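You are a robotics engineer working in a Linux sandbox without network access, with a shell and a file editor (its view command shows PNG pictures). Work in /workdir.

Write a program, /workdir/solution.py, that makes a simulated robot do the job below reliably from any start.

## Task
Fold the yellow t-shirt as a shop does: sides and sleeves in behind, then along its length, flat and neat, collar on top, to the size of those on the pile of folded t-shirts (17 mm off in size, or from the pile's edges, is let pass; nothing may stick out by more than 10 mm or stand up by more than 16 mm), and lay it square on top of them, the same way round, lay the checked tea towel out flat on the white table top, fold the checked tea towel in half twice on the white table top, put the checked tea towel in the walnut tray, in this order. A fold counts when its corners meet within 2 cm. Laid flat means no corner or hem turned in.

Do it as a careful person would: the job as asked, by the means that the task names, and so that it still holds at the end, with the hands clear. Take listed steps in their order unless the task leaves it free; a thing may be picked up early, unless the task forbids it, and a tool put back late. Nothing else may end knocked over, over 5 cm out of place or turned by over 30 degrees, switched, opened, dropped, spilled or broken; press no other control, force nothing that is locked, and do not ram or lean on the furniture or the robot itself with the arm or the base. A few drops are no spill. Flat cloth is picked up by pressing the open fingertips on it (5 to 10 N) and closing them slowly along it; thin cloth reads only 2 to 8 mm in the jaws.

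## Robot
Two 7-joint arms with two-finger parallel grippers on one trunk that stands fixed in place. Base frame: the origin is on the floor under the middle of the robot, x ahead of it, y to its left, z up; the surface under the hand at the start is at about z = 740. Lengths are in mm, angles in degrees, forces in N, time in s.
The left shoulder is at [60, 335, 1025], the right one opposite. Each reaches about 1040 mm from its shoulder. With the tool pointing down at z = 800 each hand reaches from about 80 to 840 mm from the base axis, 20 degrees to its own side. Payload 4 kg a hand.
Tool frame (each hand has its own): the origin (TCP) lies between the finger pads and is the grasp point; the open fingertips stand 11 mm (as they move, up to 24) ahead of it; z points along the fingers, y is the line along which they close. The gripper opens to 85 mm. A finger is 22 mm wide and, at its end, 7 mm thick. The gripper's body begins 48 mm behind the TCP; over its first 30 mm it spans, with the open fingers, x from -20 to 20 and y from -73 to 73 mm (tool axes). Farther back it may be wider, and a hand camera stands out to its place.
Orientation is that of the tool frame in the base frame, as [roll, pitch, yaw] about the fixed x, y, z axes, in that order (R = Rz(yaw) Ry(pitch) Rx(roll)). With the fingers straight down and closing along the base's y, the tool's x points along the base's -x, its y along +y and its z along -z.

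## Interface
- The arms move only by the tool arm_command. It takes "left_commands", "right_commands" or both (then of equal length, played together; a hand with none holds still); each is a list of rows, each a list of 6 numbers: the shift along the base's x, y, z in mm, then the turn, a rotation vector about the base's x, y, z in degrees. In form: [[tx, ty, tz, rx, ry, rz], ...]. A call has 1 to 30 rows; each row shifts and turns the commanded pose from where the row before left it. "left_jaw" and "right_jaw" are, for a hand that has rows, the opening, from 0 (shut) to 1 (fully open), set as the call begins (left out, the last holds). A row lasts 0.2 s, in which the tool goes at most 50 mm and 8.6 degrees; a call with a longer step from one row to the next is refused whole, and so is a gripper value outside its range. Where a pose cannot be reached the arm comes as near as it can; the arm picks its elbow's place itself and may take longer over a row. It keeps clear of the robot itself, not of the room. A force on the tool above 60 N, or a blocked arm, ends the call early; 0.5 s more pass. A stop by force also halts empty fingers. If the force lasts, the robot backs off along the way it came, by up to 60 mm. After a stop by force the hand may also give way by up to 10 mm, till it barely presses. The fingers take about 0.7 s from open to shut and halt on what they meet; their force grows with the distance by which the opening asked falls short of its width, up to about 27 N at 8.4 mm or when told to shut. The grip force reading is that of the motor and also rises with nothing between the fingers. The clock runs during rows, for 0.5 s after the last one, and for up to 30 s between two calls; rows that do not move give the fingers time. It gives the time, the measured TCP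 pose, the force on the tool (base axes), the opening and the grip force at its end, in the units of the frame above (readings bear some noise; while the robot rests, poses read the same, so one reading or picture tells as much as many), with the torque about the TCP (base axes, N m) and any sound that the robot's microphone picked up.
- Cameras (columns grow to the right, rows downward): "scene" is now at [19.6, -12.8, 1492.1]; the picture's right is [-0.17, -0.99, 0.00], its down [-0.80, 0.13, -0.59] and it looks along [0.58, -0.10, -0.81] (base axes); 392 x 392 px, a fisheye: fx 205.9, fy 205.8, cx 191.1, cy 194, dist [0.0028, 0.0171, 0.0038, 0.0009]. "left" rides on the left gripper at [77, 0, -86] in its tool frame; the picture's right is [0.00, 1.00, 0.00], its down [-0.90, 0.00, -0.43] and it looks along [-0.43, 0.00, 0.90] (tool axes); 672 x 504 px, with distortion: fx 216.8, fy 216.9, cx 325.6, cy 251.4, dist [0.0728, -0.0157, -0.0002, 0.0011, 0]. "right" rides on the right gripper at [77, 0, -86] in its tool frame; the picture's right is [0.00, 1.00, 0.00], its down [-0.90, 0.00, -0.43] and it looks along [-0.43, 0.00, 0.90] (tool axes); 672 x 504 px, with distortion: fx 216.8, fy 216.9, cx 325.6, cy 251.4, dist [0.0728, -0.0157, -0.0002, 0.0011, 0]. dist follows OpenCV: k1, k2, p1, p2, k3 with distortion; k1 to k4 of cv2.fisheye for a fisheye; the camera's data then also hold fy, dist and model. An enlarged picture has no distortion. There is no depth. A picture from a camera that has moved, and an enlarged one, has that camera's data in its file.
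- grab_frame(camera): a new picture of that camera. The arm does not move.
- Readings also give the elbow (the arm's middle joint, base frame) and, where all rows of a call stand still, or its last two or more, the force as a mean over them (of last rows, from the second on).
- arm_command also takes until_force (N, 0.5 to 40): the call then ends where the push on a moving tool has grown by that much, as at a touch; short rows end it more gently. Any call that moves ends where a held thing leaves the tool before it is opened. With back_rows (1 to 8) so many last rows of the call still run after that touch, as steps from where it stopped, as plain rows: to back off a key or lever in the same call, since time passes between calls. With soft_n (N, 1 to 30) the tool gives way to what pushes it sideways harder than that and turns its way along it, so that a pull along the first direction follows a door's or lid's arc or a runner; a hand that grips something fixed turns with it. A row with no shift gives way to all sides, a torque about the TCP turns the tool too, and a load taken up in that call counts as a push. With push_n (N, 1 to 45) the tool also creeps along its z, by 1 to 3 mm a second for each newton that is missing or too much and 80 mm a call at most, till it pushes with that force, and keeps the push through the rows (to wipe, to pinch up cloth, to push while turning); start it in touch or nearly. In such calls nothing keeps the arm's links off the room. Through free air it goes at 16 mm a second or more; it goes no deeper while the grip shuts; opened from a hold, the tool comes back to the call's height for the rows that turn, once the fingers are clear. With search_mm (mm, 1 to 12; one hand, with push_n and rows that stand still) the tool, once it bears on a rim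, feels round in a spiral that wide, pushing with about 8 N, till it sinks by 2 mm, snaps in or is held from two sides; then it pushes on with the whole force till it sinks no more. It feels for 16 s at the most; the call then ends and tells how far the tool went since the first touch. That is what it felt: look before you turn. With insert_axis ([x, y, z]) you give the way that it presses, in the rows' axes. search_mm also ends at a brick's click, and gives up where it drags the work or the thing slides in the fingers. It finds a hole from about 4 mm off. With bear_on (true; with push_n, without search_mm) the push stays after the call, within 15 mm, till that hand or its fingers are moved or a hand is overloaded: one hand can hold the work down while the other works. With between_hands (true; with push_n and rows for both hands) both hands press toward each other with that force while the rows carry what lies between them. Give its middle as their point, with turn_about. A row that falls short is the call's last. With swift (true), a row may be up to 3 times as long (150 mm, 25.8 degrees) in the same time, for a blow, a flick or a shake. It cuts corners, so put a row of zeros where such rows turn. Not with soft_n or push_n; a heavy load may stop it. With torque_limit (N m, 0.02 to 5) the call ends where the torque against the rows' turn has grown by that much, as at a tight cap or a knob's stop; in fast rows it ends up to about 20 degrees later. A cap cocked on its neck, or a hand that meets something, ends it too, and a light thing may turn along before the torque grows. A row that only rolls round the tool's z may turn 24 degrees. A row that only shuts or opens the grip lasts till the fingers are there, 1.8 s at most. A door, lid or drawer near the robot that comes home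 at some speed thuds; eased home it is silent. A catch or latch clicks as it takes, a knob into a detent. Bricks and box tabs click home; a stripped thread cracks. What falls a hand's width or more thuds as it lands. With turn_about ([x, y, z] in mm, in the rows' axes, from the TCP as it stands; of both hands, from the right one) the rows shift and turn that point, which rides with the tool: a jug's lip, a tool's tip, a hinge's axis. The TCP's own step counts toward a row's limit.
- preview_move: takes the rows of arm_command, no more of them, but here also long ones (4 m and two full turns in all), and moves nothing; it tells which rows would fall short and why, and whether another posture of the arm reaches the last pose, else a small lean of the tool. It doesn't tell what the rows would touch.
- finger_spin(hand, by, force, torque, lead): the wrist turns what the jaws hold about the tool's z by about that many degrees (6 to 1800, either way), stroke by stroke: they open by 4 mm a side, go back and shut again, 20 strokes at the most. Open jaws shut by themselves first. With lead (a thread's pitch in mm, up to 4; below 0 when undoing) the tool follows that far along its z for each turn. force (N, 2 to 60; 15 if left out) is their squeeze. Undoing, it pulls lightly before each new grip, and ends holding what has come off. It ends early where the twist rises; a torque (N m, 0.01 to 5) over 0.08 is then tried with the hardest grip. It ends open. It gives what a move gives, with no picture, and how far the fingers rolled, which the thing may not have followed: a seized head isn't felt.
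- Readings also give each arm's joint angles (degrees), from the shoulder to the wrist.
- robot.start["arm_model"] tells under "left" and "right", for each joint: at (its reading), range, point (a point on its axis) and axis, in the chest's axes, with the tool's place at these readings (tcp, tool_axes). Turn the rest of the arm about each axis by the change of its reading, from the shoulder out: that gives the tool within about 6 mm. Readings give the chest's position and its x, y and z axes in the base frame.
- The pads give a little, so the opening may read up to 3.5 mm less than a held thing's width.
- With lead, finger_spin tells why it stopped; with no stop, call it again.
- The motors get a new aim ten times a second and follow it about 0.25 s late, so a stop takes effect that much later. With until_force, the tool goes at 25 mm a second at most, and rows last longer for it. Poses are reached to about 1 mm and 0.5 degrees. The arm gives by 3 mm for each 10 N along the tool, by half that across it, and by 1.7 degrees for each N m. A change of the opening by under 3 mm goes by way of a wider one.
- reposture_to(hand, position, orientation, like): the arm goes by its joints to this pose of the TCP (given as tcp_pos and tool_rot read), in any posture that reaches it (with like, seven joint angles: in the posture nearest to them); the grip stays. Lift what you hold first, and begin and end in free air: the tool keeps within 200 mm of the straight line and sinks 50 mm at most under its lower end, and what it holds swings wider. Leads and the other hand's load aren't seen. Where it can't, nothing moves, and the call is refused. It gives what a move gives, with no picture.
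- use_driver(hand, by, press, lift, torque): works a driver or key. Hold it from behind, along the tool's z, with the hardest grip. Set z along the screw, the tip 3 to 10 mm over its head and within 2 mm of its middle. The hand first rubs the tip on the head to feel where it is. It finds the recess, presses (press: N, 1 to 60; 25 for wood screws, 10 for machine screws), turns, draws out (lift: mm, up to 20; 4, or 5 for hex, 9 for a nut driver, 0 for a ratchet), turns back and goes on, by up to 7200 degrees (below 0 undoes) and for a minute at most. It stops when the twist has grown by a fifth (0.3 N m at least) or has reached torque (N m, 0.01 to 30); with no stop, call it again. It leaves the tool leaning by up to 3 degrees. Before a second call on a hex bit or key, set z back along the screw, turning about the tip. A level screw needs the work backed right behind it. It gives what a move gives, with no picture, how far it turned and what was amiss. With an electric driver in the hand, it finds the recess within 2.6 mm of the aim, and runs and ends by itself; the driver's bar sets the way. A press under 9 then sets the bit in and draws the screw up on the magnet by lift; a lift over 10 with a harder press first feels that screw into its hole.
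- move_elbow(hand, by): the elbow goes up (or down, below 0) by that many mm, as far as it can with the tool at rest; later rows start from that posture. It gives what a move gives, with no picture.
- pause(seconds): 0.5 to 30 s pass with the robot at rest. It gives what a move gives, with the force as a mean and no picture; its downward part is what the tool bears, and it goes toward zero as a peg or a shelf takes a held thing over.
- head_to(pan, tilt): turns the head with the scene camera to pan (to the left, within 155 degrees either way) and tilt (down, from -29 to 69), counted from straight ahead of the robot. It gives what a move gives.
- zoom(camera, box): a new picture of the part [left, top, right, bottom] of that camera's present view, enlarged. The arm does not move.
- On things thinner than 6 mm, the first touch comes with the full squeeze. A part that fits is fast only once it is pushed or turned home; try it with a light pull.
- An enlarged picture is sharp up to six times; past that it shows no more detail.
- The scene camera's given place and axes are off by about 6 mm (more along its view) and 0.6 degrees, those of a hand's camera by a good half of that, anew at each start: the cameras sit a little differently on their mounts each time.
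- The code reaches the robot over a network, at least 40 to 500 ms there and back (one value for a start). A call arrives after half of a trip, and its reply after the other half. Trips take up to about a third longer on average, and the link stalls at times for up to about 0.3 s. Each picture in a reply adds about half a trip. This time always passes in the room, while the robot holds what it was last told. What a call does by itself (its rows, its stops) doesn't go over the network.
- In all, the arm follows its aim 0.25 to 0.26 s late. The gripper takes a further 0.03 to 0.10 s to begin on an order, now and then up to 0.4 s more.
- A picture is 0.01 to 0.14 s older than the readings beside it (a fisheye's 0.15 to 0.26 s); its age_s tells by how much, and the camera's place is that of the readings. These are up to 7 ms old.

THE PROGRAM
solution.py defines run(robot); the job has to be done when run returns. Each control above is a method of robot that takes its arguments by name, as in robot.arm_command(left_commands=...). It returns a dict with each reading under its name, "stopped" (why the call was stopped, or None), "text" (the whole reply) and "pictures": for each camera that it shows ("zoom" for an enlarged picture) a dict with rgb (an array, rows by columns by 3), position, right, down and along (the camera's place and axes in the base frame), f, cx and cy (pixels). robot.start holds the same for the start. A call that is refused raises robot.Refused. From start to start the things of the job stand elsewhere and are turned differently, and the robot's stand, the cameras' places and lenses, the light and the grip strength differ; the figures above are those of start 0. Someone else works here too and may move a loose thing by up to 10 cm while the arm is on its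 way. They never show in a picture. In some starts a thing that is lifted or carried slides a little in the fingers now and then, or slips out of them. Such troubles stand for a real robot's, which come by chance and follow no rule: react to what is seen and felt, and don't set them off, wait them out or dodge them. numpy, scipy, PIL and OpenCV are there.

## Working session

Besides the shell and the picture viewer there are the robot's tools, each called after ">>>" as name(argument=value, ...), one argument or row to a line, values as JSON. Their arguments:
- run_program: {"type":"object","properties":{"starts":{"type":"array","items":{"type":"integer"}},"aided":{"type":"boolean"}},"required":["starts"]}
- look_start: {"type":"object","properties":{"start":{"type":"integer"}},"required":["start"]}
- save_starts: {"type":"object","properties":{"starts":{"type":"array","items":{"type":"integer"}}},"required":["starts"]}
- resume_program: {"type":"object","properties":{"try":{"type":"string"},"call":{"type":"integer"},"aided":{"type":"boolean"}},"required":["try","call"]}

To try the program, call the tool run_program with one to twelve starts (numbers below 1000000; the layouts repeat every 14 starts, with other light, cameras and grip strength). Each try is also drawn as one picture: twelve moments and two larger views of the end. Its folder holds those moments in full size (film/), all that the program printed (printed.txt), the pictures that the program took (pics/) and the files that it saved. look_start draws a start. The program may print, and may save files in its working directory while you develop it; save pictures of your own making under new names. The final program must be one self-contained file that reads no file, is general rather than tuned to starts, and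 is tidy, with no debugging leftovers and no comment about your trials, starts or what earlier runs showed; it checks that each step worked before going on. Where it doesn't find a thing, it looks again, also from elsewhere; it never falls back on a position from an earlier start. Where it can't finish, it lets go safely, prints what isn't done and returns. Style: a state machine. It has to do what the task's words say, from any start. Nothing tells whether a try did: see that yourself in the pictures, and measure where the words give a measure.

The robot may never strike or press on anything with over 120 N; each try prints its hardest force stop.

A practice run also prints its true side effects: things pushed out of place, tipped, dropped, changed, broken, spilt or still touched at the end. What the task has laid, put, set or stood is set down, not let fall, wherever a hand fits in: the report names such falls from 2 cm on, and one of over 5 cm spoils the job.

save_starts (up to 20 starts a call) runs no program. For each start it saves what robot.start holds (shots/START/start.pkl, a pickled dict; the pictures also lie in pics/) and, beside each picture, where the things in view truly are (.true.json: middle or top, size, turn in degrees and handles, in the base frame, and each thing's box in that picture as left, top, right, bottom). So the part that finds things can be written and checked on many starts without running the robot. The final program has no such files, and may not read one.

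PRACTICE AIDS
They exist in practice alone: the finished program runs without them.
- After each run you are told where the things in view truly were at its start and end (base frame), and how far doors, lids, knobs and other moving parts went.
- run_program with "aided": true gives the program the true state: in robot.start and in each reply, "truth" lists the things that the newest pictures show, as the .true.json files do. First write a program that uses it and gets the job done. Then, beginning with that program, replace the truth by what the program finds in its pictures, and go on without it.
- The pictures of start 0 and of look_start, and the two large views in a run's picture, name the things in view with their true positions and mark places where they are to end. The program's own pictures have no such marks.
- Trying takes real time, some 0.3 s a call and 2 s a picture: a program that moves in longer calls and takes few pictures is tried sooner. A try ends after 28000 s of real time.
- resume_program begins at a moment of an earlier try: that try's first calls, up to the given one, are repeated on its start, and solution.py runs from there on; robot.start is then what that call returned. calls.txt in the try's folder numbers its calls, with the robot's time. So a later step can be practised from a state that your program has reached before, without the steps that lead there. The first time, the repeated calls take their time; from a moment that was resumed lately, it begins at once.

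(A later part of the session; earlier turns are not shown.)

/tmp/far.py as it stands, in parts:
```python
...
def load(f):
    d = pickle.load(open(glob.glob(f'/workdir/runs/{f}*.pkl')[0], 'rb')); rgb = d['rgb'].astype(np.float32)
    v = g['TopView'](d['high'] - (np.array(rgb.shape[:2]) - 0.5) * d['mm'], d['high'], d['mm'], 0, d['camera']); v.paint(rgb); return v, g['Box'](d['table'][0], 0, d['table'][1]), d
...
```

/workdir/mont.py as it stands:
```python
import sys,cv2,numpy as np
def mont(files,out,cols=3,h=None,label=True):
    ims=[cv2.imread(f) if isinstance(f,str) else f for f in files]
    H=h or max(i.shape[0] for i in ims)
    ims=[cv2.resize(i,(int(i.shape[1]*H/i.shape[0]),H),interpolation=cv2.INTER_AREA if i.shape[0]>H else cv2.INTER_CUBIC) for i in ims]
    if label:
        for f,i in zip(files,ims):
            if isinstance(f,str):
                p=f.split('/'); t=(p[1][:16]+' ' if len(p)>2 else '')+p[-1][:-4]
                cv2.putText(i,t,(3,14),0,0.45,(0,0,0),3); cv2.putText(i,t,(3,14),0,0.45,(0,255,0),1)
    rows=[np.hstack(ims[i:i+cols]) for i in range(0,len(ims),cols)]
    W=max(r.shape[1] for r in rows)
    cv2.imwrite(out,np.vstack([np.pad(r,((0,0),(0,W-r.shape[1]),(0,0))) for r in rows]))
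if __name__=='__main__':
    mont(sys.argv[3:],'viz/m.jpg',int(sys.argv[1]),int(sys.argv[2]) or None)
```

```bash
cd /workdir && python3 dev/r.py runs/023_start198 | head -1;  for n in 207 209 212 217 221 223; do python3 dev/r.py runs/023_start$n | grep -v "^    edge_to p.* 0.2"; done | cut -c1-700
```

```text
start198 p1:20 trail p2:31 LF478 p3:55 LT224 p4:90(19) S0 S2 p5:96(22) SQ p6:96(14) SQ p7:97(14) HALVE@141/748 !the left hand is empty p9:51 LT208 p10:53 LT207 p11:48 trail p12:25 LF376 p13:65 LT238 p14:94(55) LT377 p15:97(8) S0 S2 !stopped in row 6 (left h p16:39 LT411 p17:67 LT236 p18:100(7) S0 S2 p19:97(-2) HALVE@346/2275 
start207 p1:23 trail p2:36 LF407 p3:54 LT !slip p4:21 trail p5:33 LF440 p6:60 LT210 p7:97(7) p8:99(6) S0 S2 p9:98(6) HALVE@162/1163 
    smooth_ p11 0.51 top 24 [-1,13,-2] [-4,5,-8] x [416,417] z [1,4,12,3] 
    check_f p12 0.51 top 16 [-1,12,-2] [-4,4,-8] x [417,419] z [1,4,12,3] ex[4,0] beyond -4 895 
    edge_to p13 0.51 top 15 [11,1,-2] [5,5,-8] x [365,370] z [1,4,12,3] beyond -37 11 
    edge_to p14 0.51 top 10 [12,1,-2] [7,4,-6] x [328,335] z [1,-2,4,3] beyond -1 0 
    check_f p16 0.26 top 25 rel [[6,2,1],[-4,-1,12],[2,-2,3],[-4,1,3]] MAX 15 ex[5,8] beyond -161 -5 
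    check_t p22 0.26 top 30 rel [[10,-2,7],[-14,6,13],[4,-4,9],[0,1,8]] MAX 25
start209 p1:20 trail p2:31 LF369 p3:38 LT374 p4:83 LT223 p5:99(7) S0 S2 p6:97(-6) HALVE@131/655 
    smooth_ p8 0.53 top 16 [36,23,-5] [0,27,2] x [401,415] z [1,3,1,6] 
    check_f p9 0.54 top 15 [35,24,-5] [2,28,2] x [402,415] z [1,3,1,6] ex[20,15] FAULT towel's fold 
    clear_t p10 0.54 top 15 [35,24,-5] [2,28,2] x [402,415] z [1,3,1,6] p11:54 LT194 p12:45 LT127 p13:49 trail !slip p14:25 LF453 p15:52 LT473 !the left hand is empty p16:28 LF249 p17:81 LT222 p18:96(14) S0 S2 p19:87(48) LT LT387 p20:96(6) S0 S2 p21:92(44) LT363 p22:97(28) S0 S2 p23:92(44) LT238 p24:94(25) S0 S2 !stopped in row 2 (right 
start212 p1:20 trail p2:31 LF437 p3:46 LF534 p4:37 LT206 p5:51 LT132 p6:76 LT357 p7:95(-25) S0 S2 p8:94(-7) S2 p9:94(-28) S2 p10:95(-32) LT234 p11:91(-45) S0 S2 p12:93(-48) LT366 p13:97(3) S0 S2 p14:96(18) SQ p15:98(8) HALVE@284/2233 
    smooth_ p17 0.5 top 22 [-21,-1,-1] [-4,2,-4] x [417,418] z [4,1,5,5] 
    check_f p18 0.5 top 18 [-21,-1,-3] [-4,2,-3] x [417,420] z [3,1,4,6] ex[3,0] beyond -3 911 
    edge_to p19 0.51 top 18 [-1,21,-2] [2,4,-4] x [370,371] z [4,1,5,6] beyond -40 4 
    edge_to p20 0.5 top 17 [0,22,-2] [2,4,-4] x [331,331] z [-3,1,5,-1] beyond 0 1 !a layer is missing from  
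    check_f p21 0.49 top 14 [1,19,-4] [2,4,-4] x [330,331] z [-14,1,5,-10] ex[4,0] beyond 9 -6 
    edge_to p22 0.49 top 15 [-1,18,-4] [2,4,-4] x [329,330] z [-11,1,5,-7] beyond 8 -4 
    edge_to p23 0.49 top 15 [-2,18,-3] [2,4,-4] x [329,331] z [-10,1,5,-7] beyond 8 -3 
    edge_to p24 0.49 top 15 [-2,17,-4] [2,4,-4] x [329,331] z [-11,1,5,-7] beyond 8 -2 
    edge_to p25 0.49 top 15 [-2,18,-3] [2,4,-4] x [329,331] z [-10,1,5,-7] beyond 8 -4
start217 p1:20 trail p2:34 LF320 p3:39 LT188 p4:65 LT240 p5:96(7) S0 S2 p6:98(9) HALVE@125/651 
    smooth_ p8 0.51 top 11 [1,-1,2] [4,-3,2] x [414,418] z [8,5,3,6] 
    check_f p9 0.5 top 11 [4,1,1] [4,-3,2] x [418,422] z [8,4,2,7] ex[2,-4] beyond -8 908 
    edge_to p10 0.51 top 11 [1,-3,2] [-3,-5,2] x [373,374] z [8,5,3,6] beyond -41 -14 
    edge_to p11 0.49 top 11 [0,-3,10] [-3,-4,2] x [330,330] z [7,5,3,-3] beyond -1 1 
    check_f p13 0.26 top 20 rel [[-2,1,3],[2,-3,3],[3,1,1],[-2,2,7]] MAX 8 ex[2,1] beyond -162 13 
    check_t p18 0.26 top 20 rel [[-1,0,10],[4,-4,9],[3,0,7],[-6,4,13]] MAX 13
start221 p1:23 trail p2:28 LF !the left hand is empty p3:29 LF311 p4:63 LT227 p5:95(19) S0 S2 p6:98(23) S0 S2 p7:97(11) SQ p8:98(6) HALVE@160/1019 !the right hand is empty p10:50 LT195 p11:49 LT !the left hand is empty p12:16 trail p13:40 LF419 p14:50 LT177 p15:68 LT362 p16:95(-1) S0 S2 p17:92(26) S0 S1 S2 p18:93(24) LT240 p19:96(18)
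start223 p1:20 trail p2:44 LT315 p3:56 LT238 p4:99(0) S0 S2 p5:98(-17) SQ p6:98(-9) HALVE@126/588 
    smooth_ p8 0.51 top 7 [3,-2,1] [-2,-1,2] x [418,419] z [7,6,4,6] 
    check_f p9 0.51 top 7 [3,-2,0] [-2,-1,2] x [419,420] z [7,6,4,7] ex[2,-1] beyond -5 903 
    edge_to p10 0.5 top 8 [-1,-4,1] [0,2,2] x [373,373] z [8,6,4,7] beyond -43 4 
    edge_to p11 0.51 top 8 [-2,-3,1] [-2,2,2] x [330,332] z [8,2,0,7] beyond -1 -2 
    check_f p13 0.26 top 21 rel [[-5,-1,3],[4,1,2],[6,-4,3],[-4,3,1]] MAX 12 ex[3,-1] beyond -160 13 
    check_t p18 0.25 top 20 rel [[-2,0,8],[6,0,8],[1,-2,11],[-4,2,7]] MAX 10
```

```bash
cd /workdir && R=runs/023_start; python3 mont.py 6 330 ${R}209/v{05,06,18,19,20,21,22,23}_*.jpg ${R}193/v{04,05}_*.jpg ${R}221/v{16,17}_*.jpg ${R}223/v{04,05}_*.jpg ${R}195/v{06,07}_*.jpg ${R}198/v{18,19}_*.jpg ${R}184/v{04,05,06,07}_*.jpg ${R}212/v{13,14}_*.jpg
```

```text
(no output)
```

View /workdir/viz/m.jpg

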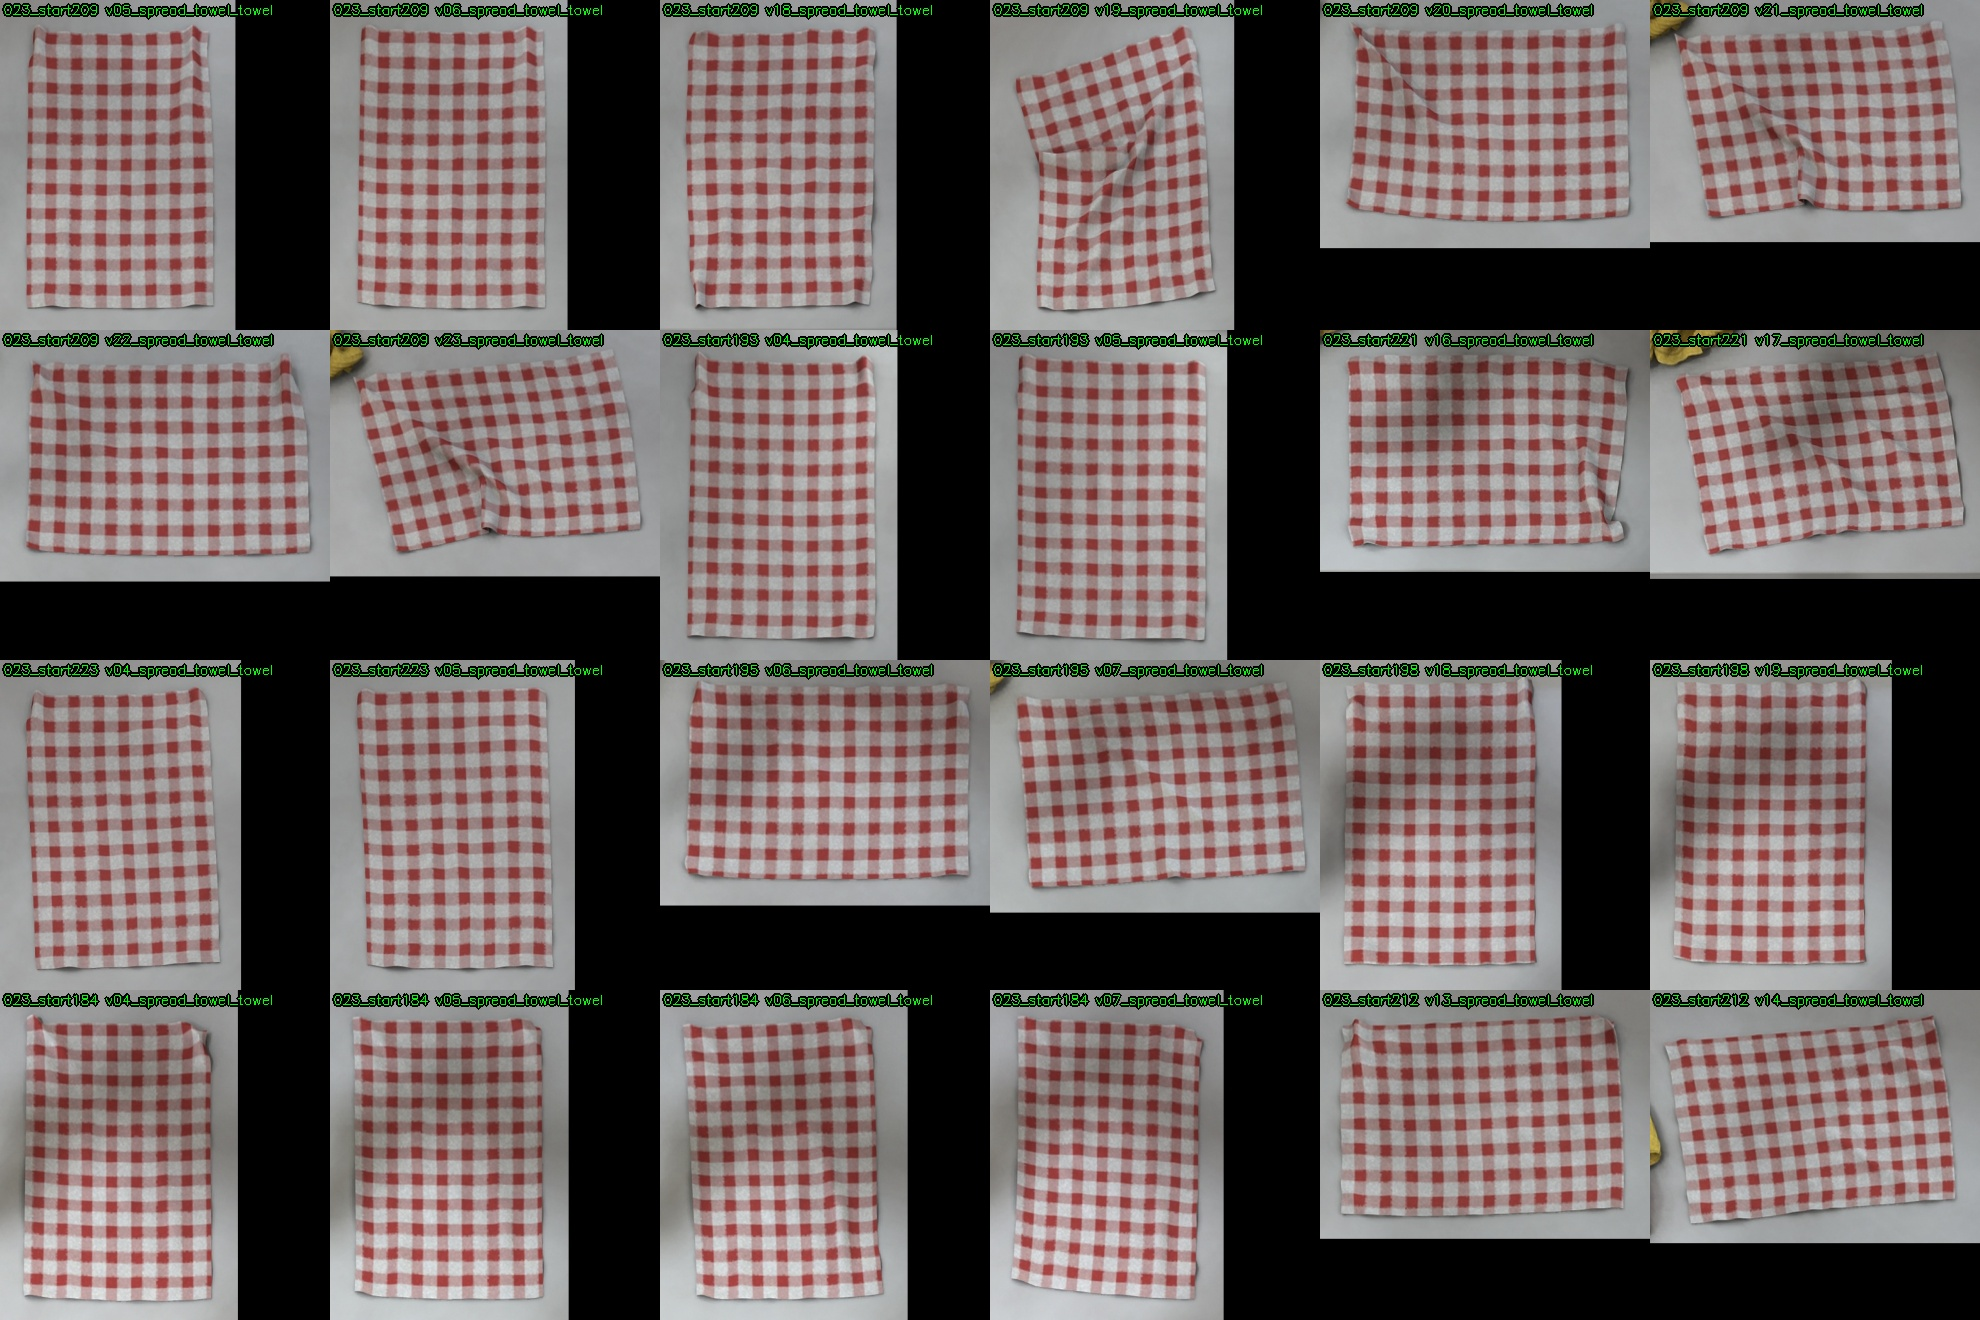

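```bash
cd /workdir && cat dev/lg.sh; dev/lg.sh runs/023_start209 20 21 | cut -c1-230; grep -A1 "^PIC 2[01] " runs/023_start209/log.txt | cut -c1-200; ls runs/023_start209 | grep -v "^[cv][0-9]"; sed -n 1,5p runs/023_start209/calls.txt
```

```text
#!/bin/bash
# lg.sh rundir fromPIC toPIC
awk "/PIC $2 /,/PIC $3 /" $1/log.txt | grep -v "preview\|T checke\|T yellow\|stops so far" | sed 's/ q\[.*//; s/real [0-9.]* ([0-9]*)//; s/arm_command//' | paste -sd' ' | sed 's/  */ /g; s/, /,/g; s/ \([0-9]\+\) sim/\n\1/g' | cut -c1-${4:-190}
PIC 20 call 333 RES spread_ p20 c333 0.96 top 15 sides [-3,-16,-17,-4] z [1,3,10,7] D 6 vis 93 [-8,-19,-21,-21] [11,10,9,-16] D 0 STATE smooth_towel call
333 607.1 real 2132 NOTE stroke 0
335 611.6 rows 15 {'left_jaw': 0.0,'right_jaw': 0.0} l [450.2,256.9,765.5] F[-0.6,0.3,1.9] w0.0 g19 r [443.1,15.5,767.0] F[-0.3,-0.1,-0.4] w0.1 g18
336 612.8 rows 3 {'push_n': 6.0,'bear_on': True} l [450.2,256.9,765.3] F[-0.3,0.4,5.0] w0.0 g20 r [443.5,15.3,765.5] F[-0.8,-0.6,4.1] w0.1 g18
337 616.1 rows 14 {'push_n': 2.0} l [460.1,370.0,764.8] F[-0.6,1.0,-0.1] w0.0 g20
338 617.9 rows 6 l [449.9,256.3,765.7] F[0.4,0.1,0.7] w0.0 g19
339 619.0 rows 3 {'push_n': 6.0,'bear_on': True} l [450.1,256.3,765.2] F[-0.7,0.4,5.9] w0.0 g19
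340 622.4 rows 14 {'push_n': 2.0} r [443.6,-100.3,764.2] F[-0.3,-0.5,-0.5] w0.1 g19
341 623.4 rows 2 l [447.6,257.9,853.1] F[-0.6,0.5,0.6] w0.0 g20 r [442.9,-100.3,854.7] F[-0.3,-0.5,-0.1] w0.1 g18 NOTE stroke 2
343 626.1 rows 9 {'left_jaw': 0.0,'right_jaw': 0.0} l [703.0,246.5,765.6] F[0.3,-0.9,1.8] w0.0 g19 r [703.7,24.7,768.2] F[0.2,0.1,-1.5] w0.1 g19
344 627.3 rows 3 {'push_n': 6.0,'bear_on': True} l [702.9,246.5,765.4] F[-0.3,0.2,4.7] w0.0 g19 r [704.3,24.8,766.2] F[-0.7,-0.0,3.2] w0.1 g18
345 630.8 rows 15 {'push_n': 2.0} r [701.1,-98.5,765.7] F[-0.8,1.0,0.0] w0.1 g19
346 632.7 rows 6 r [703.3,23.5,767.7] F[0.0,0.4,-0.4] w0.1 g19
347 633.8 rows 3 {'push_n': 6.0,'bear_on': True} r [704.7,24.6,766.1] F[-0.8,-0.5,3.3] w0.1 g19
348 637.4 rows 15 {'push_n': 2.0} l [717.8,361.2,765.4] F[-0.1,-8.0,3.1] w0.0 g19
349 639.1 rows 2 l [718.6,370.8,855.7] F[-0.6,0.3,0.1] w0.0 g19 r [702.8,23.2,852.2] F[0.3,-0.7,-0.3] w0.1 g18 STATE spread_towel call
349 639.1 real 2255
350 643.6 rows 16 l [382.3,525.8,1024.8] F[0.0,-0.9,-0.2] w0.0 g20 r [382.0,-522.7,1018.2] F[0.4,0.0,-0.4] w0.1 g18 351 zoom 352 zoom 353 zoom PIC 21 call 353
PIC 20 call 333
   T checke {'own_corners': [[438, -81, 741], [729, -77, 743], [730, 343, 750], [453, 351, 747]], 'lies_open': 0.96, 'top_z': 755, 'corners': [[453, 351, 747], [438, -81, 741], [729, -77, 743], [730, 
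--
PIC 21 call 353
   T checke {'own_corners': [[458, -31, 741], [751, -1, 742], [727, 420, 748], [442, 368, 746]], 'lies_open': 0.92, 'top_z': 760, 'corners': [[442, 368, 746], [458, -31, 741], [751, -1, 742], [727, 42
calls.txt
film
film.png
log.txt
pics
printed.txt
solution.py
1 1.1 s head_to
2 1.2 s grab_frame
3 11.0 s reposture_to
4 16.7 s reposture_to
5 19.5 s arm_command
```

```bash
cd /workdir && R=runs/023_start; python3 mont.py 6 330 ${R}209/v{06,07,08}_*.jpg ${R}198/v{19,20,21}_*.jpg ${R}198/v{07,08,09}_*.jpg ${R}221/v{08,09,10}_*.jpg ${R}195/v{08,09,10}_*.jpg ${R}184/v{13,14,15}_*.jpg ${R}212/v{15,16,17}_*.jpg ${R}223/v{06,07,08}_*.jpg  ${R}207/v{09,10,11}_*.jpg ${R}203/v{08,09,10}_*.jpg; dev/lg.sh ${R}209 6 8; dev/lg.sh ${R}198 19 21;  dev/lg.sh ${R}198 7 9 | head -12; dev/lg.sh ${R}221 8 10 | head -12
```

```text
PIC 6 call 131 RES spread_ p6 c131 0.97 top 10 sides [-1,-1,-11,-9] z [1,1,1,1] D -6 vis 95 [-9,-18,-13,-7] [3,4,-2,6] D 6 STATE halve_towel call
131 235.8 real 655
133 240.5 rows 12 {'left_jaw': 0.31,'right_jaw': 0.31} l [647.0,178.2,896.3] F[0.2,0.2,0.5] w26.0 g0 r [641.6,-74.5,893.0] F[-0.3,-0.1,0.0] w26.1 g0
134 242.0 rows 4 l [646.1,179.7,768.5] F[0.1,0.8,-0.1] w26.0 g0 r [642.2,-77.0,768.6] F[0.1,0.8,0.8] w26.1 g0
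135 243.1 rows 3 {'push_n': 7.0} l [646.4,179.6,765.4] F[-0.4,0.3,3.3] w26.0 g0 r [643.1,-76.3,765.5] F[-0.8,-0.3,3.4] w26.1 g0
136 248.7 rows 1 {'left_jaw': 0.0,'right_jaw': 0.0,'push_n': 7.0} l [647.2,179.0,765.6] F[0.0,0.3,6.4] w0.0 g2 r [643.9,-75.1,766.2] F[0.7,1.4,5.9] w7.5 g23
137 250.4 rows 1 {'left_jaw': 0.04} l [646.9,178.9,766.1] F[-0.1,0.1,0.7] w3.9 g0
138 251.5 rows 1 {'left_jaw': 0.0} l [647.7,179.1,765.8] F[0.1,0.1,1.1] w0.0 g19
139 252.5 rows 2 {'left_jaw': 0.4} l [644.8,179.3,776.8] F[-0.4,0.5,0.8] w33.9 g0
140 253.4 rows 2 l [644.2,178.9,764.8] F[-0.3,0.4,5.9] w33.9 g1
141 254.6 rows 3 {'push_n': 7.0} l [644.3,178.8,764.7] F[-1.2,0.3,6.3] w34.5 g1
142 256.3 rows 1 {'left_jaw': 0.0,'push_n': 7.0} l [644.4,178.7,765.5] F[-1.6,-0.8,6.6] w2.1 g24
143 260.5 rows 18 l [298.7,212.3,1003.5] F[-0.8,-0.2,0.1] w2.1 g24 r [295.4,-43.8,1003.5] F[-0.5,0.1,-0.2] w1.9 g10 144 zoom PIC 7 call 144
145 265.4 rows 20 l [630.1,212.2,771.5] F[0.4,-1.3,0.9] w2.1 g24 r [628.2,-44.7,773.4] F[-0.9,-0.3,2.0] w2.2 g10
146 266.3 rows 2 {'left_jaw': 0.35,'right_jaw': 0.35} l [630.3,212.3,778.1] F[-0.5,0.2,-0.1] w30.2 g0 r [627.5,-43.7,775.2] F[0.0,0.7,-0.6] w30.2 g0
147 267.7 rows 4 l [648.9,213.0,880.5] F[-1.2,0.2,-1.2] w30.2 g0 r [645.6,-45.0,877.7] F[-0.3,-0.6,-0.7] w30.2 g0 STATE smooth_crease call
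147 267.7 real 842
148 271.2 rows 14 l [378.8,520.7,1022.6] F[-0.7,-0.3,-0.3] w30.2 g0 r [380.2,-520.9,1026.4] F[0.2,-0.7,-0.2] w30.2 g0 149 zoom 150 zoom 151 zoom PIC 8 call 151
PIC 19 call 346 RES spread_ p19 c346 0.97 top 8 sides [-6,-12,0,-5] z [1,3,2,4] D -2 vis 96 [-7,-18,-17,-4] [2,4,0,6] D -2 STATE halve_towel call
346 628.8 real 2275
348 634.2 rows 13 {'left_jaw': 0.31,'right_jaw': 0.31} l [642.5,237.3,894.8] F[-0.2,1.2,0.0] w25.9 g0 r [638.3,-26.1,894.0] F[0.2,0.1,0.4] w26.1 g0
349 635.6 rows 4 l [641.6,236.2,771.5] F[-0.3,0.1,-1.2] w25.9 g0 r [643.0,-17.9,766.1] F[0.1,0.8,-0.7] w26.1 g0
350 636.8 rows 3 {'push_n': 7.0} l [641.9,236.2,765.4] F[-0.2,-0.3,1.0] w25.9 g0 r [643.7,-17.2,765.3] F[-0.8,-0.2,5.1] w26.1 g0
351 637.9 rows 3 {'push_n': 7.0} l [642.3,236.1,765.3] F[-1.5,0.4,5.9] w25.9 g0 r [643.7,-17.2,765.3] F[-0.8,-0.0,7.1] w26.1 g1
352 643.5 rows 1 {'left_jaw': 0.0,'right_jaw': 0.0,'push_n': 7.0} l [643.2,235.6,765.5] F[0.1,1.1,6.5] w0.0 g2 r [643.8,-17.1,765.3] F[-1.2,-0.6,7.4] w0.0 g20
353 644.9 rows 1 {'left_jaw': 0.04} l [643.4,235.6,765.9] F[0.1,0.1,1.7] w3.8 g0
354 645.8 rows 1 {'left_jaw': 0.0} l [643.3,235.6,765.7] F[0.2,-0.1,1.8] w0.2 g29
355 646.7 rows 2 {'left_jaw': 0.4,'right_jaw': 0.4} l [639.6,237.0,776.5] F[-0.3,0.2,-0.4] w33.8 g0 r [639.7,-21.4,776.5] F[-0.7,-0.3,-0.1] w34.0 g0
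356 647.7 rows 2 l [640.5,236.8,764.7] F[-1.4,0.2,5.5] w33.8 g1 r [640.3,-21.4,764.7] F[0.2,-0.3,4.3] w34.0 g0
357 648.9 rows 3 {'push_n': 7.0} l [640.5,236.8,764.7] F[-1.0,-0.1,6.9] w33.8 g1 r [640.4,-21.4,764.6] F[-0.4,-0.6,6.2] w34.0 g0
358 650.0 rows 1 {'left_jaw': 0.0,'right_jaw': 0.0,'push_n': 7.0} l [640.6,237.3,765.8] F[-1.3,0.1,7.4] w2.7 g36 r [640.4,-20.5,765.4] F[1.5,0.6,7.2] w2.4 g36
359 654.2 rows 18 l [299.3,254.9,1006.3] F[-0.6,0.0,0.1] w2.7 g36 r [293.1,-5.1,999.5] F[-0.7,0.5,-0.1] w2.4 g35 360 zoom PIC 20 call 360
361 659.7 rows 20 l [633.7,252.1,769.4] F[-0.4,-0.9,-0.7] w2.7 g36 r [629.9,-4.7,774.8] F[0.3,1.0,-0.3] w2.4 g36
362 660.7 rows 2 {'left_jaw': 0.35,'right_jaw': 0.35} l [632.7,253.6,775.9] F[0.0,-0.5,-0.9] w30.3 g0 r [629.8,-4.5,779.6] F[0.2,0.7,0.7] w30.3 g0
363 662.2 rows 4 l [648.2,251.1,880.7] F[-0.4,-0.4,0.3] w30.3 g0 r [647.7,-7.1,882.2] F[0.8,0.6,0.6] w30.3 g0 STATE smooth_crease call
363 662.2 real 2418
364 666.5 rows 15 l [380.4,516.3,1024.7] F[-0.4,-0.5,0.5] w30.3 g0 r [382.4,-518.9,1027.1] F[0.6,-0.1,0.1] w30.3 g0 365 zoom 366 zoom 367 zoom PIC 21 call 367
PIC 7 call 141 RES spread_ p7 c141 0.97 top 9 sides [-5,-15,-5,-7] z [6,1,4,1] D 14 vis 95 [-18,-10,-16,-11] [-2,6,9,3] D 16 STATE halve_towel call
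141 244.1 real 748
143 249.3 rows 13 {'left_jaw': 0.31,'right_jaw': 0.31} l [623.0,233.8,897.0] F[-0.7,-0.5,-0.1] w25.9 g0 r [635.0,-21.9,893.4] F[0.4,1.1,0.1] w26.0 g0
144 250.6 rows 4 l [626.0,235.5,767.4] F[0.2,0.3,-0.2] w25.9 g0 r [638.5,-23.2,769.9] F[-1.5,-0.2,-0.9] w26.0 g0
145 251.8 rows 3 {'push_n': 7.0} l [627.0,235.6,765.3] F[-0.9,0.4,4.8] w25.9 g0 r [638.9,-23.0,765.4] F[-0.7,-0.5,2.7] w26.0 g1
146 252.9 rows 3 {'push_n': 7.0} l [626.9,235.6,765.3] F[-0.9,0.6,6.7] w25.9 g1 r [638.8,-23.0,765.4] F[-0.8,-0.9,6.6] w26.0 g0
147 254.5 rows 1 {'left_jaw': 0.0,'right_jaw': 0.0,'push_n': 7.0} l [627.5,234.6,765.7] F[-1.6,-0.5,7.3] w1.4 g36 r [638.7,-21.3,765.8] F[-0.4,2.0,6.3] w6.6 g28
148 258.6 rows 18 l [297.9,252.3,1004.4] F[-0.6,-0.6,0.4] w1.0 g36 r [298.3,-5.3,1002.1] F[-0.5,1.1,-0.2] w2.0 g10 149 zoom PIC 8 call 149
150 263.6 rows 20 l [631.2,251.2,767.9] F[0.4,0.6,-0.4] w0.3 g36 r [624.6,-2.2,773.2] F[-1.3,-0.4,4.4] w2.0 g10 SETBACK halve_towel the left hand is empty
151 265.7 rows 2 {'left_jaw': 0.33,'right_jaw': 0.33} l [631.8,251.4,769.2] F[-0.4,0.1,1.5] w27.7 g0 r [624.7,-2.3,774.0] F[-0.1,0.1,0.1] w27.6 g0
152 267.7 rows 3 l [631.4,250.7,871.3] F[1.0,-0.2,0.2] w27.7 g0 r [624.9,-4.9,874.4] F[-0.1,0.2,-0.7] w27.6 g0
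153 271.1 rows 14 l [380.3,522.4,1025.1] F[-0.2,-1.0,-0.1] w27.7 g0
PIC 8 call 160 RES spread_ p8 c160 0.98 top 9 sides [-6,-5,-1,-11] z [1,1,4,2] D 6 vis 96 [-13,-12,-19,-5] [7,1,1,5] D 3 STATE halve_towel call
160 348.1 real 1019
162 358.6 rows 14 {'left_jaw': 0.31,'right_jaw': 0.31} l [595.4,274.3,895.5] F[0.6,-0.1,0.3] w25.9 g0 r [586.5,15.2,892.7] F[-0.4,0.2,0.7] w25.9 g0
163 360.6 rows 4 l [595.5,275.5,770.7] F[-0.1,-0.4,-0.1] w25.9 g0 r [585.8,20.2,766.6] F[1.3,-0.2,0.4] w25.9 g0
164 362.3 rows 3 {'push_n': 7.0} l [596.1,275.6,765.3] F[-0.4,0.2,2.0] w25.9 g0 r [586.1,20.5,765.5] F[-0.6,-0.6,4.6] w25.9 g1
165 363.9 rows 3 {'push_n': 7.0} l [596.2,275.6,765.3] F[-1.1,0.3,6.5] w25.9 g1 r [586.1,20.5,765.5] F[-0.3,-0.1,7.0] w25.9 g0
166 369.9 rows 1 {'left_jaw': 0.0,'right_jaw': 0.0,'push_n': 7.0} l [596.6,274.3,765.4] F[-0.8,-1.3,5.8] w0.0 g12 r [586.2,22.0,765.5] F[-0.9,-0.8,7.7] w1.2 g24
167 371.9 rows 1 {'left_jaw': 0.04} l [596.6,274.0,765.7] F[0.2,-0.4,2.0] w3.5 g0
168 373.5 rows 1 {'left_jaw': 0.0} l [596.4,274.1,765.5] F[0.3,-0.0,2.3] w0.1 g24
169 374.9 rows 2 {'left_jaw': 0.4} l [595.2,276.3,778.0] F[-0.6,-0.4,0.3] w34.0 g0
170 376.4 rows 2 l [595.2,276.1,764.8] F[-1.5,-0.8,2.9] w34.0 g0
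171 378.0 rows 3 {'push_n': 7.0} l [595.3,276.1,764.6] F[-0.6,0.2,6.1] w34.0 g1
```

View /workdir/viz/m.jpg

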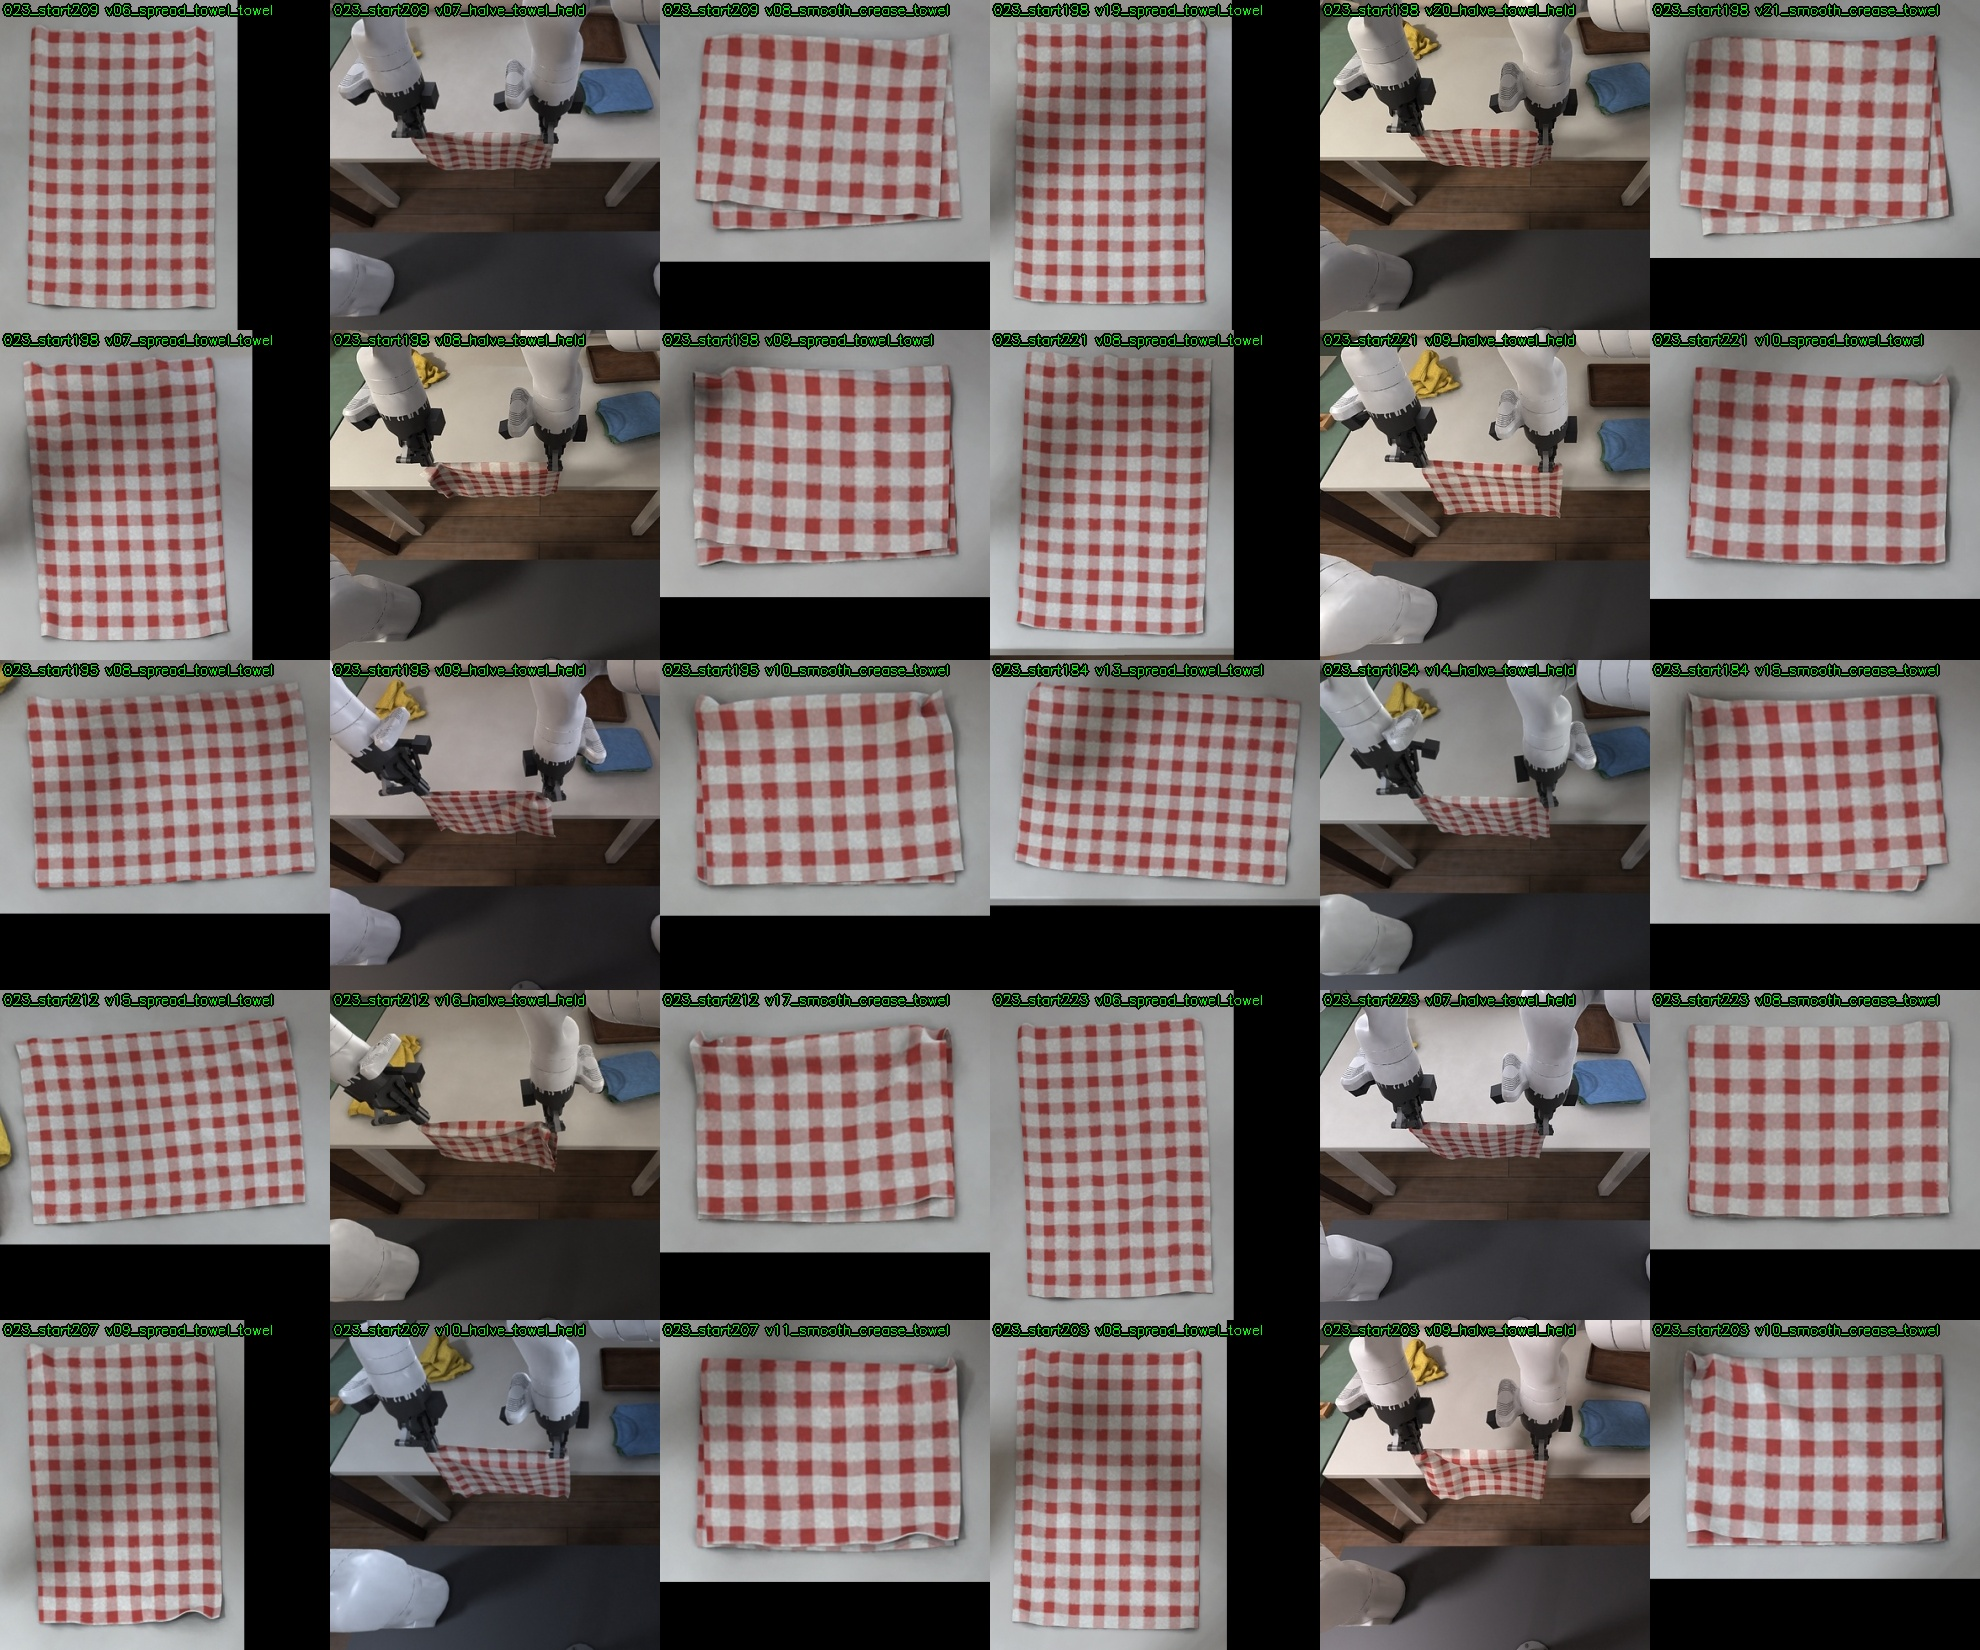

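```bash
cd /workdir && for d in runs/016* runs/017* runs/018* runs/019* runs/020* runs/021*; do grep -A400 "STATE halve" $d/log.txt 2>/dev/null | grep -q RES && python3 dev/r.py $d | grep -o -P "p\d+:\d+\(-?\d+\) HALVE|^    \w+ p\d+ 0\.[45]\d? top \d+ \[.*?\] \[.*?\]" | awk -v d=$d '/HALVE/{h=$1; getline; print d, h, $0}'; done; python3 - <<'EOF'
import json, glob
f = sorted(glob.glob('/workdir/shots/0/*/*.true.json') + glob.glob('/workdir/shots/0/*.true.json'))[0]
for t in json.load(open(f)) if isinstance(json.load(open(f)), list) else json.load(open(f)).get('things'):
    if 'towel' in t['name']: print(t)
EOF
```

```text
runs/016_start109 p6:98(9) p6:98(9) HALVE
runs/016_start111 p7:99(0)     quarter p9 0.51 top 8 [0,-9,-3] [0,-3,-7]
runs/016_start123 p7:98(14)     quarter p9 0.52 top 17 [-7,56,-10] [2,8,1]
runs/016_start125 p8:99(-1)     quarter p10 0.5 top 16 [6,-7,13] [-2,4,27]
runs/016_start133 p6:98(-4)     quarter p8 0.5 top 23 [2,-11,-5] [-6,-29,-20]
runs/019_start140 p18:98(2)     edge_to p20 0.52 top 11 [-3,3,2] [4,-1,2]
runs/019_start140 p29:99(6) p29:99(6) HALVE
runs/019_start141 p27:98(-1) p27:98(-1) HALVE
runs/019_start142 p26:97(-5) p26:97(-5) HALVE
runs/019_start143 p19:97(0) p19:97(0) HALVE
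runs/019_start144 p18:98(0) p18:98(0) HALVE
runs/019_start145 p18:98(4)     edge_to p20 0.51 top 17 [8,29,2] [-6,0,1]
runs/019_start145 p36:98(12)     edge_to p38 0.51 top 17 [19,26,6] [4,2,0]
runs/019_start146 p21:97(6) p21:97(6) HALVE
runs/019_start147 p21:98(11) p21:98(11) HALVE
runs/019_start149 p21:100(-7) p21:100(-7) HALVE
runs/020_start67 p4:90(-7)     check_f p6 0.52 top 21 [-35,24,-5] [-5,21,-5]
runs/021_start156 p6:98(4)     check_f p8 0.49 top 20 [0,-1,6] [-3,-7,4]
runs/021_start161 p19:97(5)     check_f p21 0.5 top 10 [-4,-1,5] [1,-3,2]
runs/021_start165 p6:99(-7)     check_f p8 0.5 top 18 [4,2,1] [1,3,3]
runs/021_start167 p6:97(-4)     check_f p8 0.51 top 27 [17,8,0] [-3,11,0]
runs/021_start167 p16:97(15)     check_f p18 0.51 top 10 [-2,-8,-5] [-1,-5,-1]
runs/021_start167 p32:96(11)     check_f p34 0.5 top 17 [5,-17,-4] [-5,-15,-2]
runs/021_start170 p6:97(13)     check_f p8 0.5 top 13 [0,-11,-11] [-4,-4,-2]
runs/021_start170 p22:100(3)     check_f p24 0.51 top 15 [-16,-14,0] [-2,-10,7]
runs/021_start175 p5:100(11)     check_f p7 0.5 top 28 [-1,1,2] [8,13,1]
runs/021_start179 p12:98(0)     check_f p14 0.51 top 8 [2,2,0] [-2,5,-1]
runs/021_start181 p8:99(6)     check_f p10 0.5 top 10 [-4,0,-1] [2,-2,-1]
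{'name': 'checked tea towel', 'centre': [521.0, 357.0, 759.0], 'corners': [[442.0, 406.0, 746.0], [431.0, 288.0, 762.0], [604.0, 302.0, 779.0], [615.0, 474.0, 741.0]], 'top_z': 799.0, 'own_corners': [[471.0, 359.0, 741.0], [431.0, 288.0, 762.0], [631.0, 350.0, 744.0], [615.0, 474.0, 741.0]], 'lies_open': 0.22, 'box': [245, 179, 344, 277]}
```

```bash
cd /workdir && R=runs/023_start; python3 mont.py 5 390 ${R}184/v{04,07,08,09,12}_*.jpg ${R}189/v{07,08,09,10,11}_*.jpg ${R}212/v{07,08,10,11,13}_*.jpg ${R}203/v{05,06}_*.jpg ${R}221/v{05,06,07}_*.jpg; grep -h "RES spread.*vis" ${R}{184,189,212,203,221}/log.txt | cut -c12-150 | sed 's/, /,/g'
```

```text
 p4 c86 0.98 top 17 sides [-2,-5,-23,-29] z [1,1,5,1] D 33 vis 96 [-23,-16,-5,-6] [6,14,-6,4] D 12
 p5 c109 0.99 top 7 sides [0,-13,-18,-20] z [1,1,3,1] D 31 vis 96 [-14,-6,-23,-8] [-4,6,4,12] D 12
 p6 c123 0.98 top 9 sides [-2,-12,-15,-20] z [1,1,3,1] D 32 vis 96 [-18,-6,-24,-4] [-4,6,0,15] D 10
 p7 c146 0.96 top 7 sides [0,-21,-14,-24] z [1,1,3,1] D 52 vis 95 [-14,-17,-25,-7] [6,11,-2,5] D 31
 p8 c171 0.96 top 14 sides [-9,-23,-15,-18] z [1,4,1,1] D 34 vis 94 [-28,-16,-10,-20] [-2,-4,14,16] D 21
 p9 c191 0.96 top 16 sides [1,-3,-33,-20] z [1,3,1,1] D 42 vis 95 [-9,-5,-12,-37] [1,-1,11,10] D 29
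 p10 c200 0.97 top 13 sides [0,-2,-28,-17] z [1,3,2,1] D 41 vis 96 [-7,-7,-8,-33] [0,-1,11,12] D 25
 p11 c212 0.98 top 7 sides [-1,-4,-21,-28] z [1,3,2,1] D 26 vis 96 [-9,-9,-30,-8] [9,0,6,4] D 16
 p12 c224 0.98 top 6 sides [-1,-6,-24,-19] z [1,3,1,1] D 24 vis 96 [-13,-9,-20,-11] [7,-1,7,7] D 13
 p13 c233 0.98 top 6 sides [0,-5,-24,-18] z [1,2,2,1] D 19 vis 97 [-10,-9,-21,-12] [7,-1,6,9] D 7
 p7 c131 0.94 top 31 sides [-6,-24,-58,-17] z [9,1,1,22] D 6 vis 92 [-8,-16,-35,-55] [29,11,9,-8] D 25
 p8 c151 0.95 top 29 sides [-4,-15,-43,-18] z [6,2,1,19] D 1 vis 93 [-14,-9,-38,-32] [22,7,3,-3] D 16
 p9 c170 0.88 top 30 sides [-27,-12,-67,-15] z [12,1,1,20] D 0 vis 87 [6,-46,-9,-37] [-13,1,16,-4] D 0
 p10 c193 0.88 top 17 sides [-14,-24,-61,-9] z [8,1,2,17] D -6 vis 87 [-9,-34,-21,-41] [13,-2,2,3] D 4
 p11 c215 0.9 top 25 sides [-60,-19,-61,-34] z [1,1,1,25] D 46 vis 89 [-44,-33,-10,-27] [16,5,14,0] D -6
 p12 c236 0.92 top 18 sides [-55,-6,-41,-8] z [3,1,1,18] D 20 vis 90 [-7,-31,-9,-34] [7,1,7,-2] D -5
 p13 c258 0.91 top 18 sides [-56,-8,-46,-8] z [2,1,1,18] D 19 vis 90 [-7,-33,-13,-39] [13,6,5,-6] D -4
 p14 c277 0.92 top 27 sides [-58,-36,-42,-10] z [2,1,1,19] D 43 vis 91 [-8,-16,-48,-38] [18,13,15,-8] D -19
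 p15 c297 0.86 top 17 sides [-48,-23,-26,-19] z [3,1,2,17] D 44 vis 85 [-18,-30,-10,-27] [4,6,3,-30] D -43
 p16 c315 0.91 top 27 sides [-52,-21,-30,-7] z [3,1,1,19] D 43 vis 90 [-4,-23,-35,-27] [16,10,6,-13] D -32
 p7 c144 0.95 top 19 sides [-8,-58,-5,-6] z [1,1,1,2] D -25 vis 94 [-10,-13,-47,-1] [12,6,11,-6] D 18
 p8 c166 0.94 top 16 sides [0,-57,-8,-9] z [1,1,1,2] D -7 vis 92 [-14,-6,-46,-2] [6,6,6,-12] D 1
 p9 c181 0.94 top 19 sides [-2,-68,-7,-8] z [1,1,2,1] D -28 vis 92 [-13,-10,-41,-1] [6,6,5,-7] D 2
 p10 c197 0.95 top 19 sides [0,-65,-8,-3] z [1,1,3,1] D -32 vis 94 [-9,-6,-41,-3] [8,5,5,-8] D 9
 p11 c215 0.91 top 22 sides [-1,-77,-26,-33] z [1,1,1,1] D -45 vis 88 [-62,-18,-38,-9] [13,-3,13,2] D 33
 p12 c239 0.93 top 16 sides [-2,-70,-14,-8] z [1,1,1,1] D -48 vis 90 [-14,-7,-62,-7] [-1,6,3,3] D 21
 p13 c255 0.97 top 18 sides [-6,-5,-8,-20] z [1,2,1,1] D 3 vis 96 [-9,-15,-26,-16] [7,6,14,4] D 3
 p14 c275 0.96 top 11 sides [-6,-14,-3,-7] z [4,1,3,4] D 18 vis 95 [-19,-7,-13,-12] [-1,3,4,3] D -18
 p15 c284 0.98 top 10 sides [-7,-7,0,-8] z [4,1,3,4] D 8 vis 96 [-11,-5,-15,-15] [2,6,4,3] D -8
 p5 c104 0.96 top 13 sides [-41,-32,-2,-19] z [2,1,3,1] D 31 vis 95 [-37,-8,-21,-20] [8,-3,4,28] D -19
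 p6 c124 0.98 top 13 sides [-35,-38,0,0] z [3,1,2,1] D 36 vis 95 [-19,-3,-28,-18] [-2,-2,4,23] D -14
 p7 c143 0.99 top 12 sides [-2,-2,-18,0] z [3,1,2,1] D 1 vis 97 [4,-29,-9,-6] [4,1,4,7] D -2
 p8 c167 0.99 top 7 sides [0,-5,-5,0] z [2,1,1,1] D 6 vis 97 [-5,-11,-10,-5] [4,2,-1,4] D 6
 p5 c102 0.95 top 19 sides [-2,-20,-14,-14] z [1,1,9,1] D 19 vis 92 [-19,-22,-27,-9] [5,6,3,-1] D 17
 p6 c126 0.98 top 8 sides [-2,-7,-3,-14] z [1,1,7,3] D 23 vis 95 [-15,-8,-23,-8] [4,3,2,5] D 13
 p7 c149 0.97 top 8 sides [-5,-7,0,-11] z [1,1,5,3] D 11 vis 96 [-12,-12,-20,-5] [7,0,2,5] D 10
 p8 c160 0.98 top 9 sides [-6,-5,-1,-11] z [1,1,4,2] D 6 vis 96 [-13,-12,-19,-5] [7,1,1,5] D 3
 p16 c288 0.95 top 25 sides [-28,-4,-5,-18] z [6,1,1,1] D -1 vis 93 [-22,-34,-4,-12] [5,-7,14,5] D 13
 p17 c308 0.92 top 15 sides [-11,-17,-7,-22] z [1,1,1,2] D 26 vis 91 [-26,-19,-16,-10] [-4,0,2,6] D -36
 p18 c339 0.93 top 11 sides [-1,-27,-3,-13] z [1,1,1,1] D 24 vis 91 [-20,-11,-27,-7] [-2,6,2,-3] D -30
 p19 c358 0.96 top 16 sides [-2,-5,-13,-23] z [1,1,1,1] D 18 vis 95 [-27,-11,-8,-18] [6,9,2,5] D -19
```

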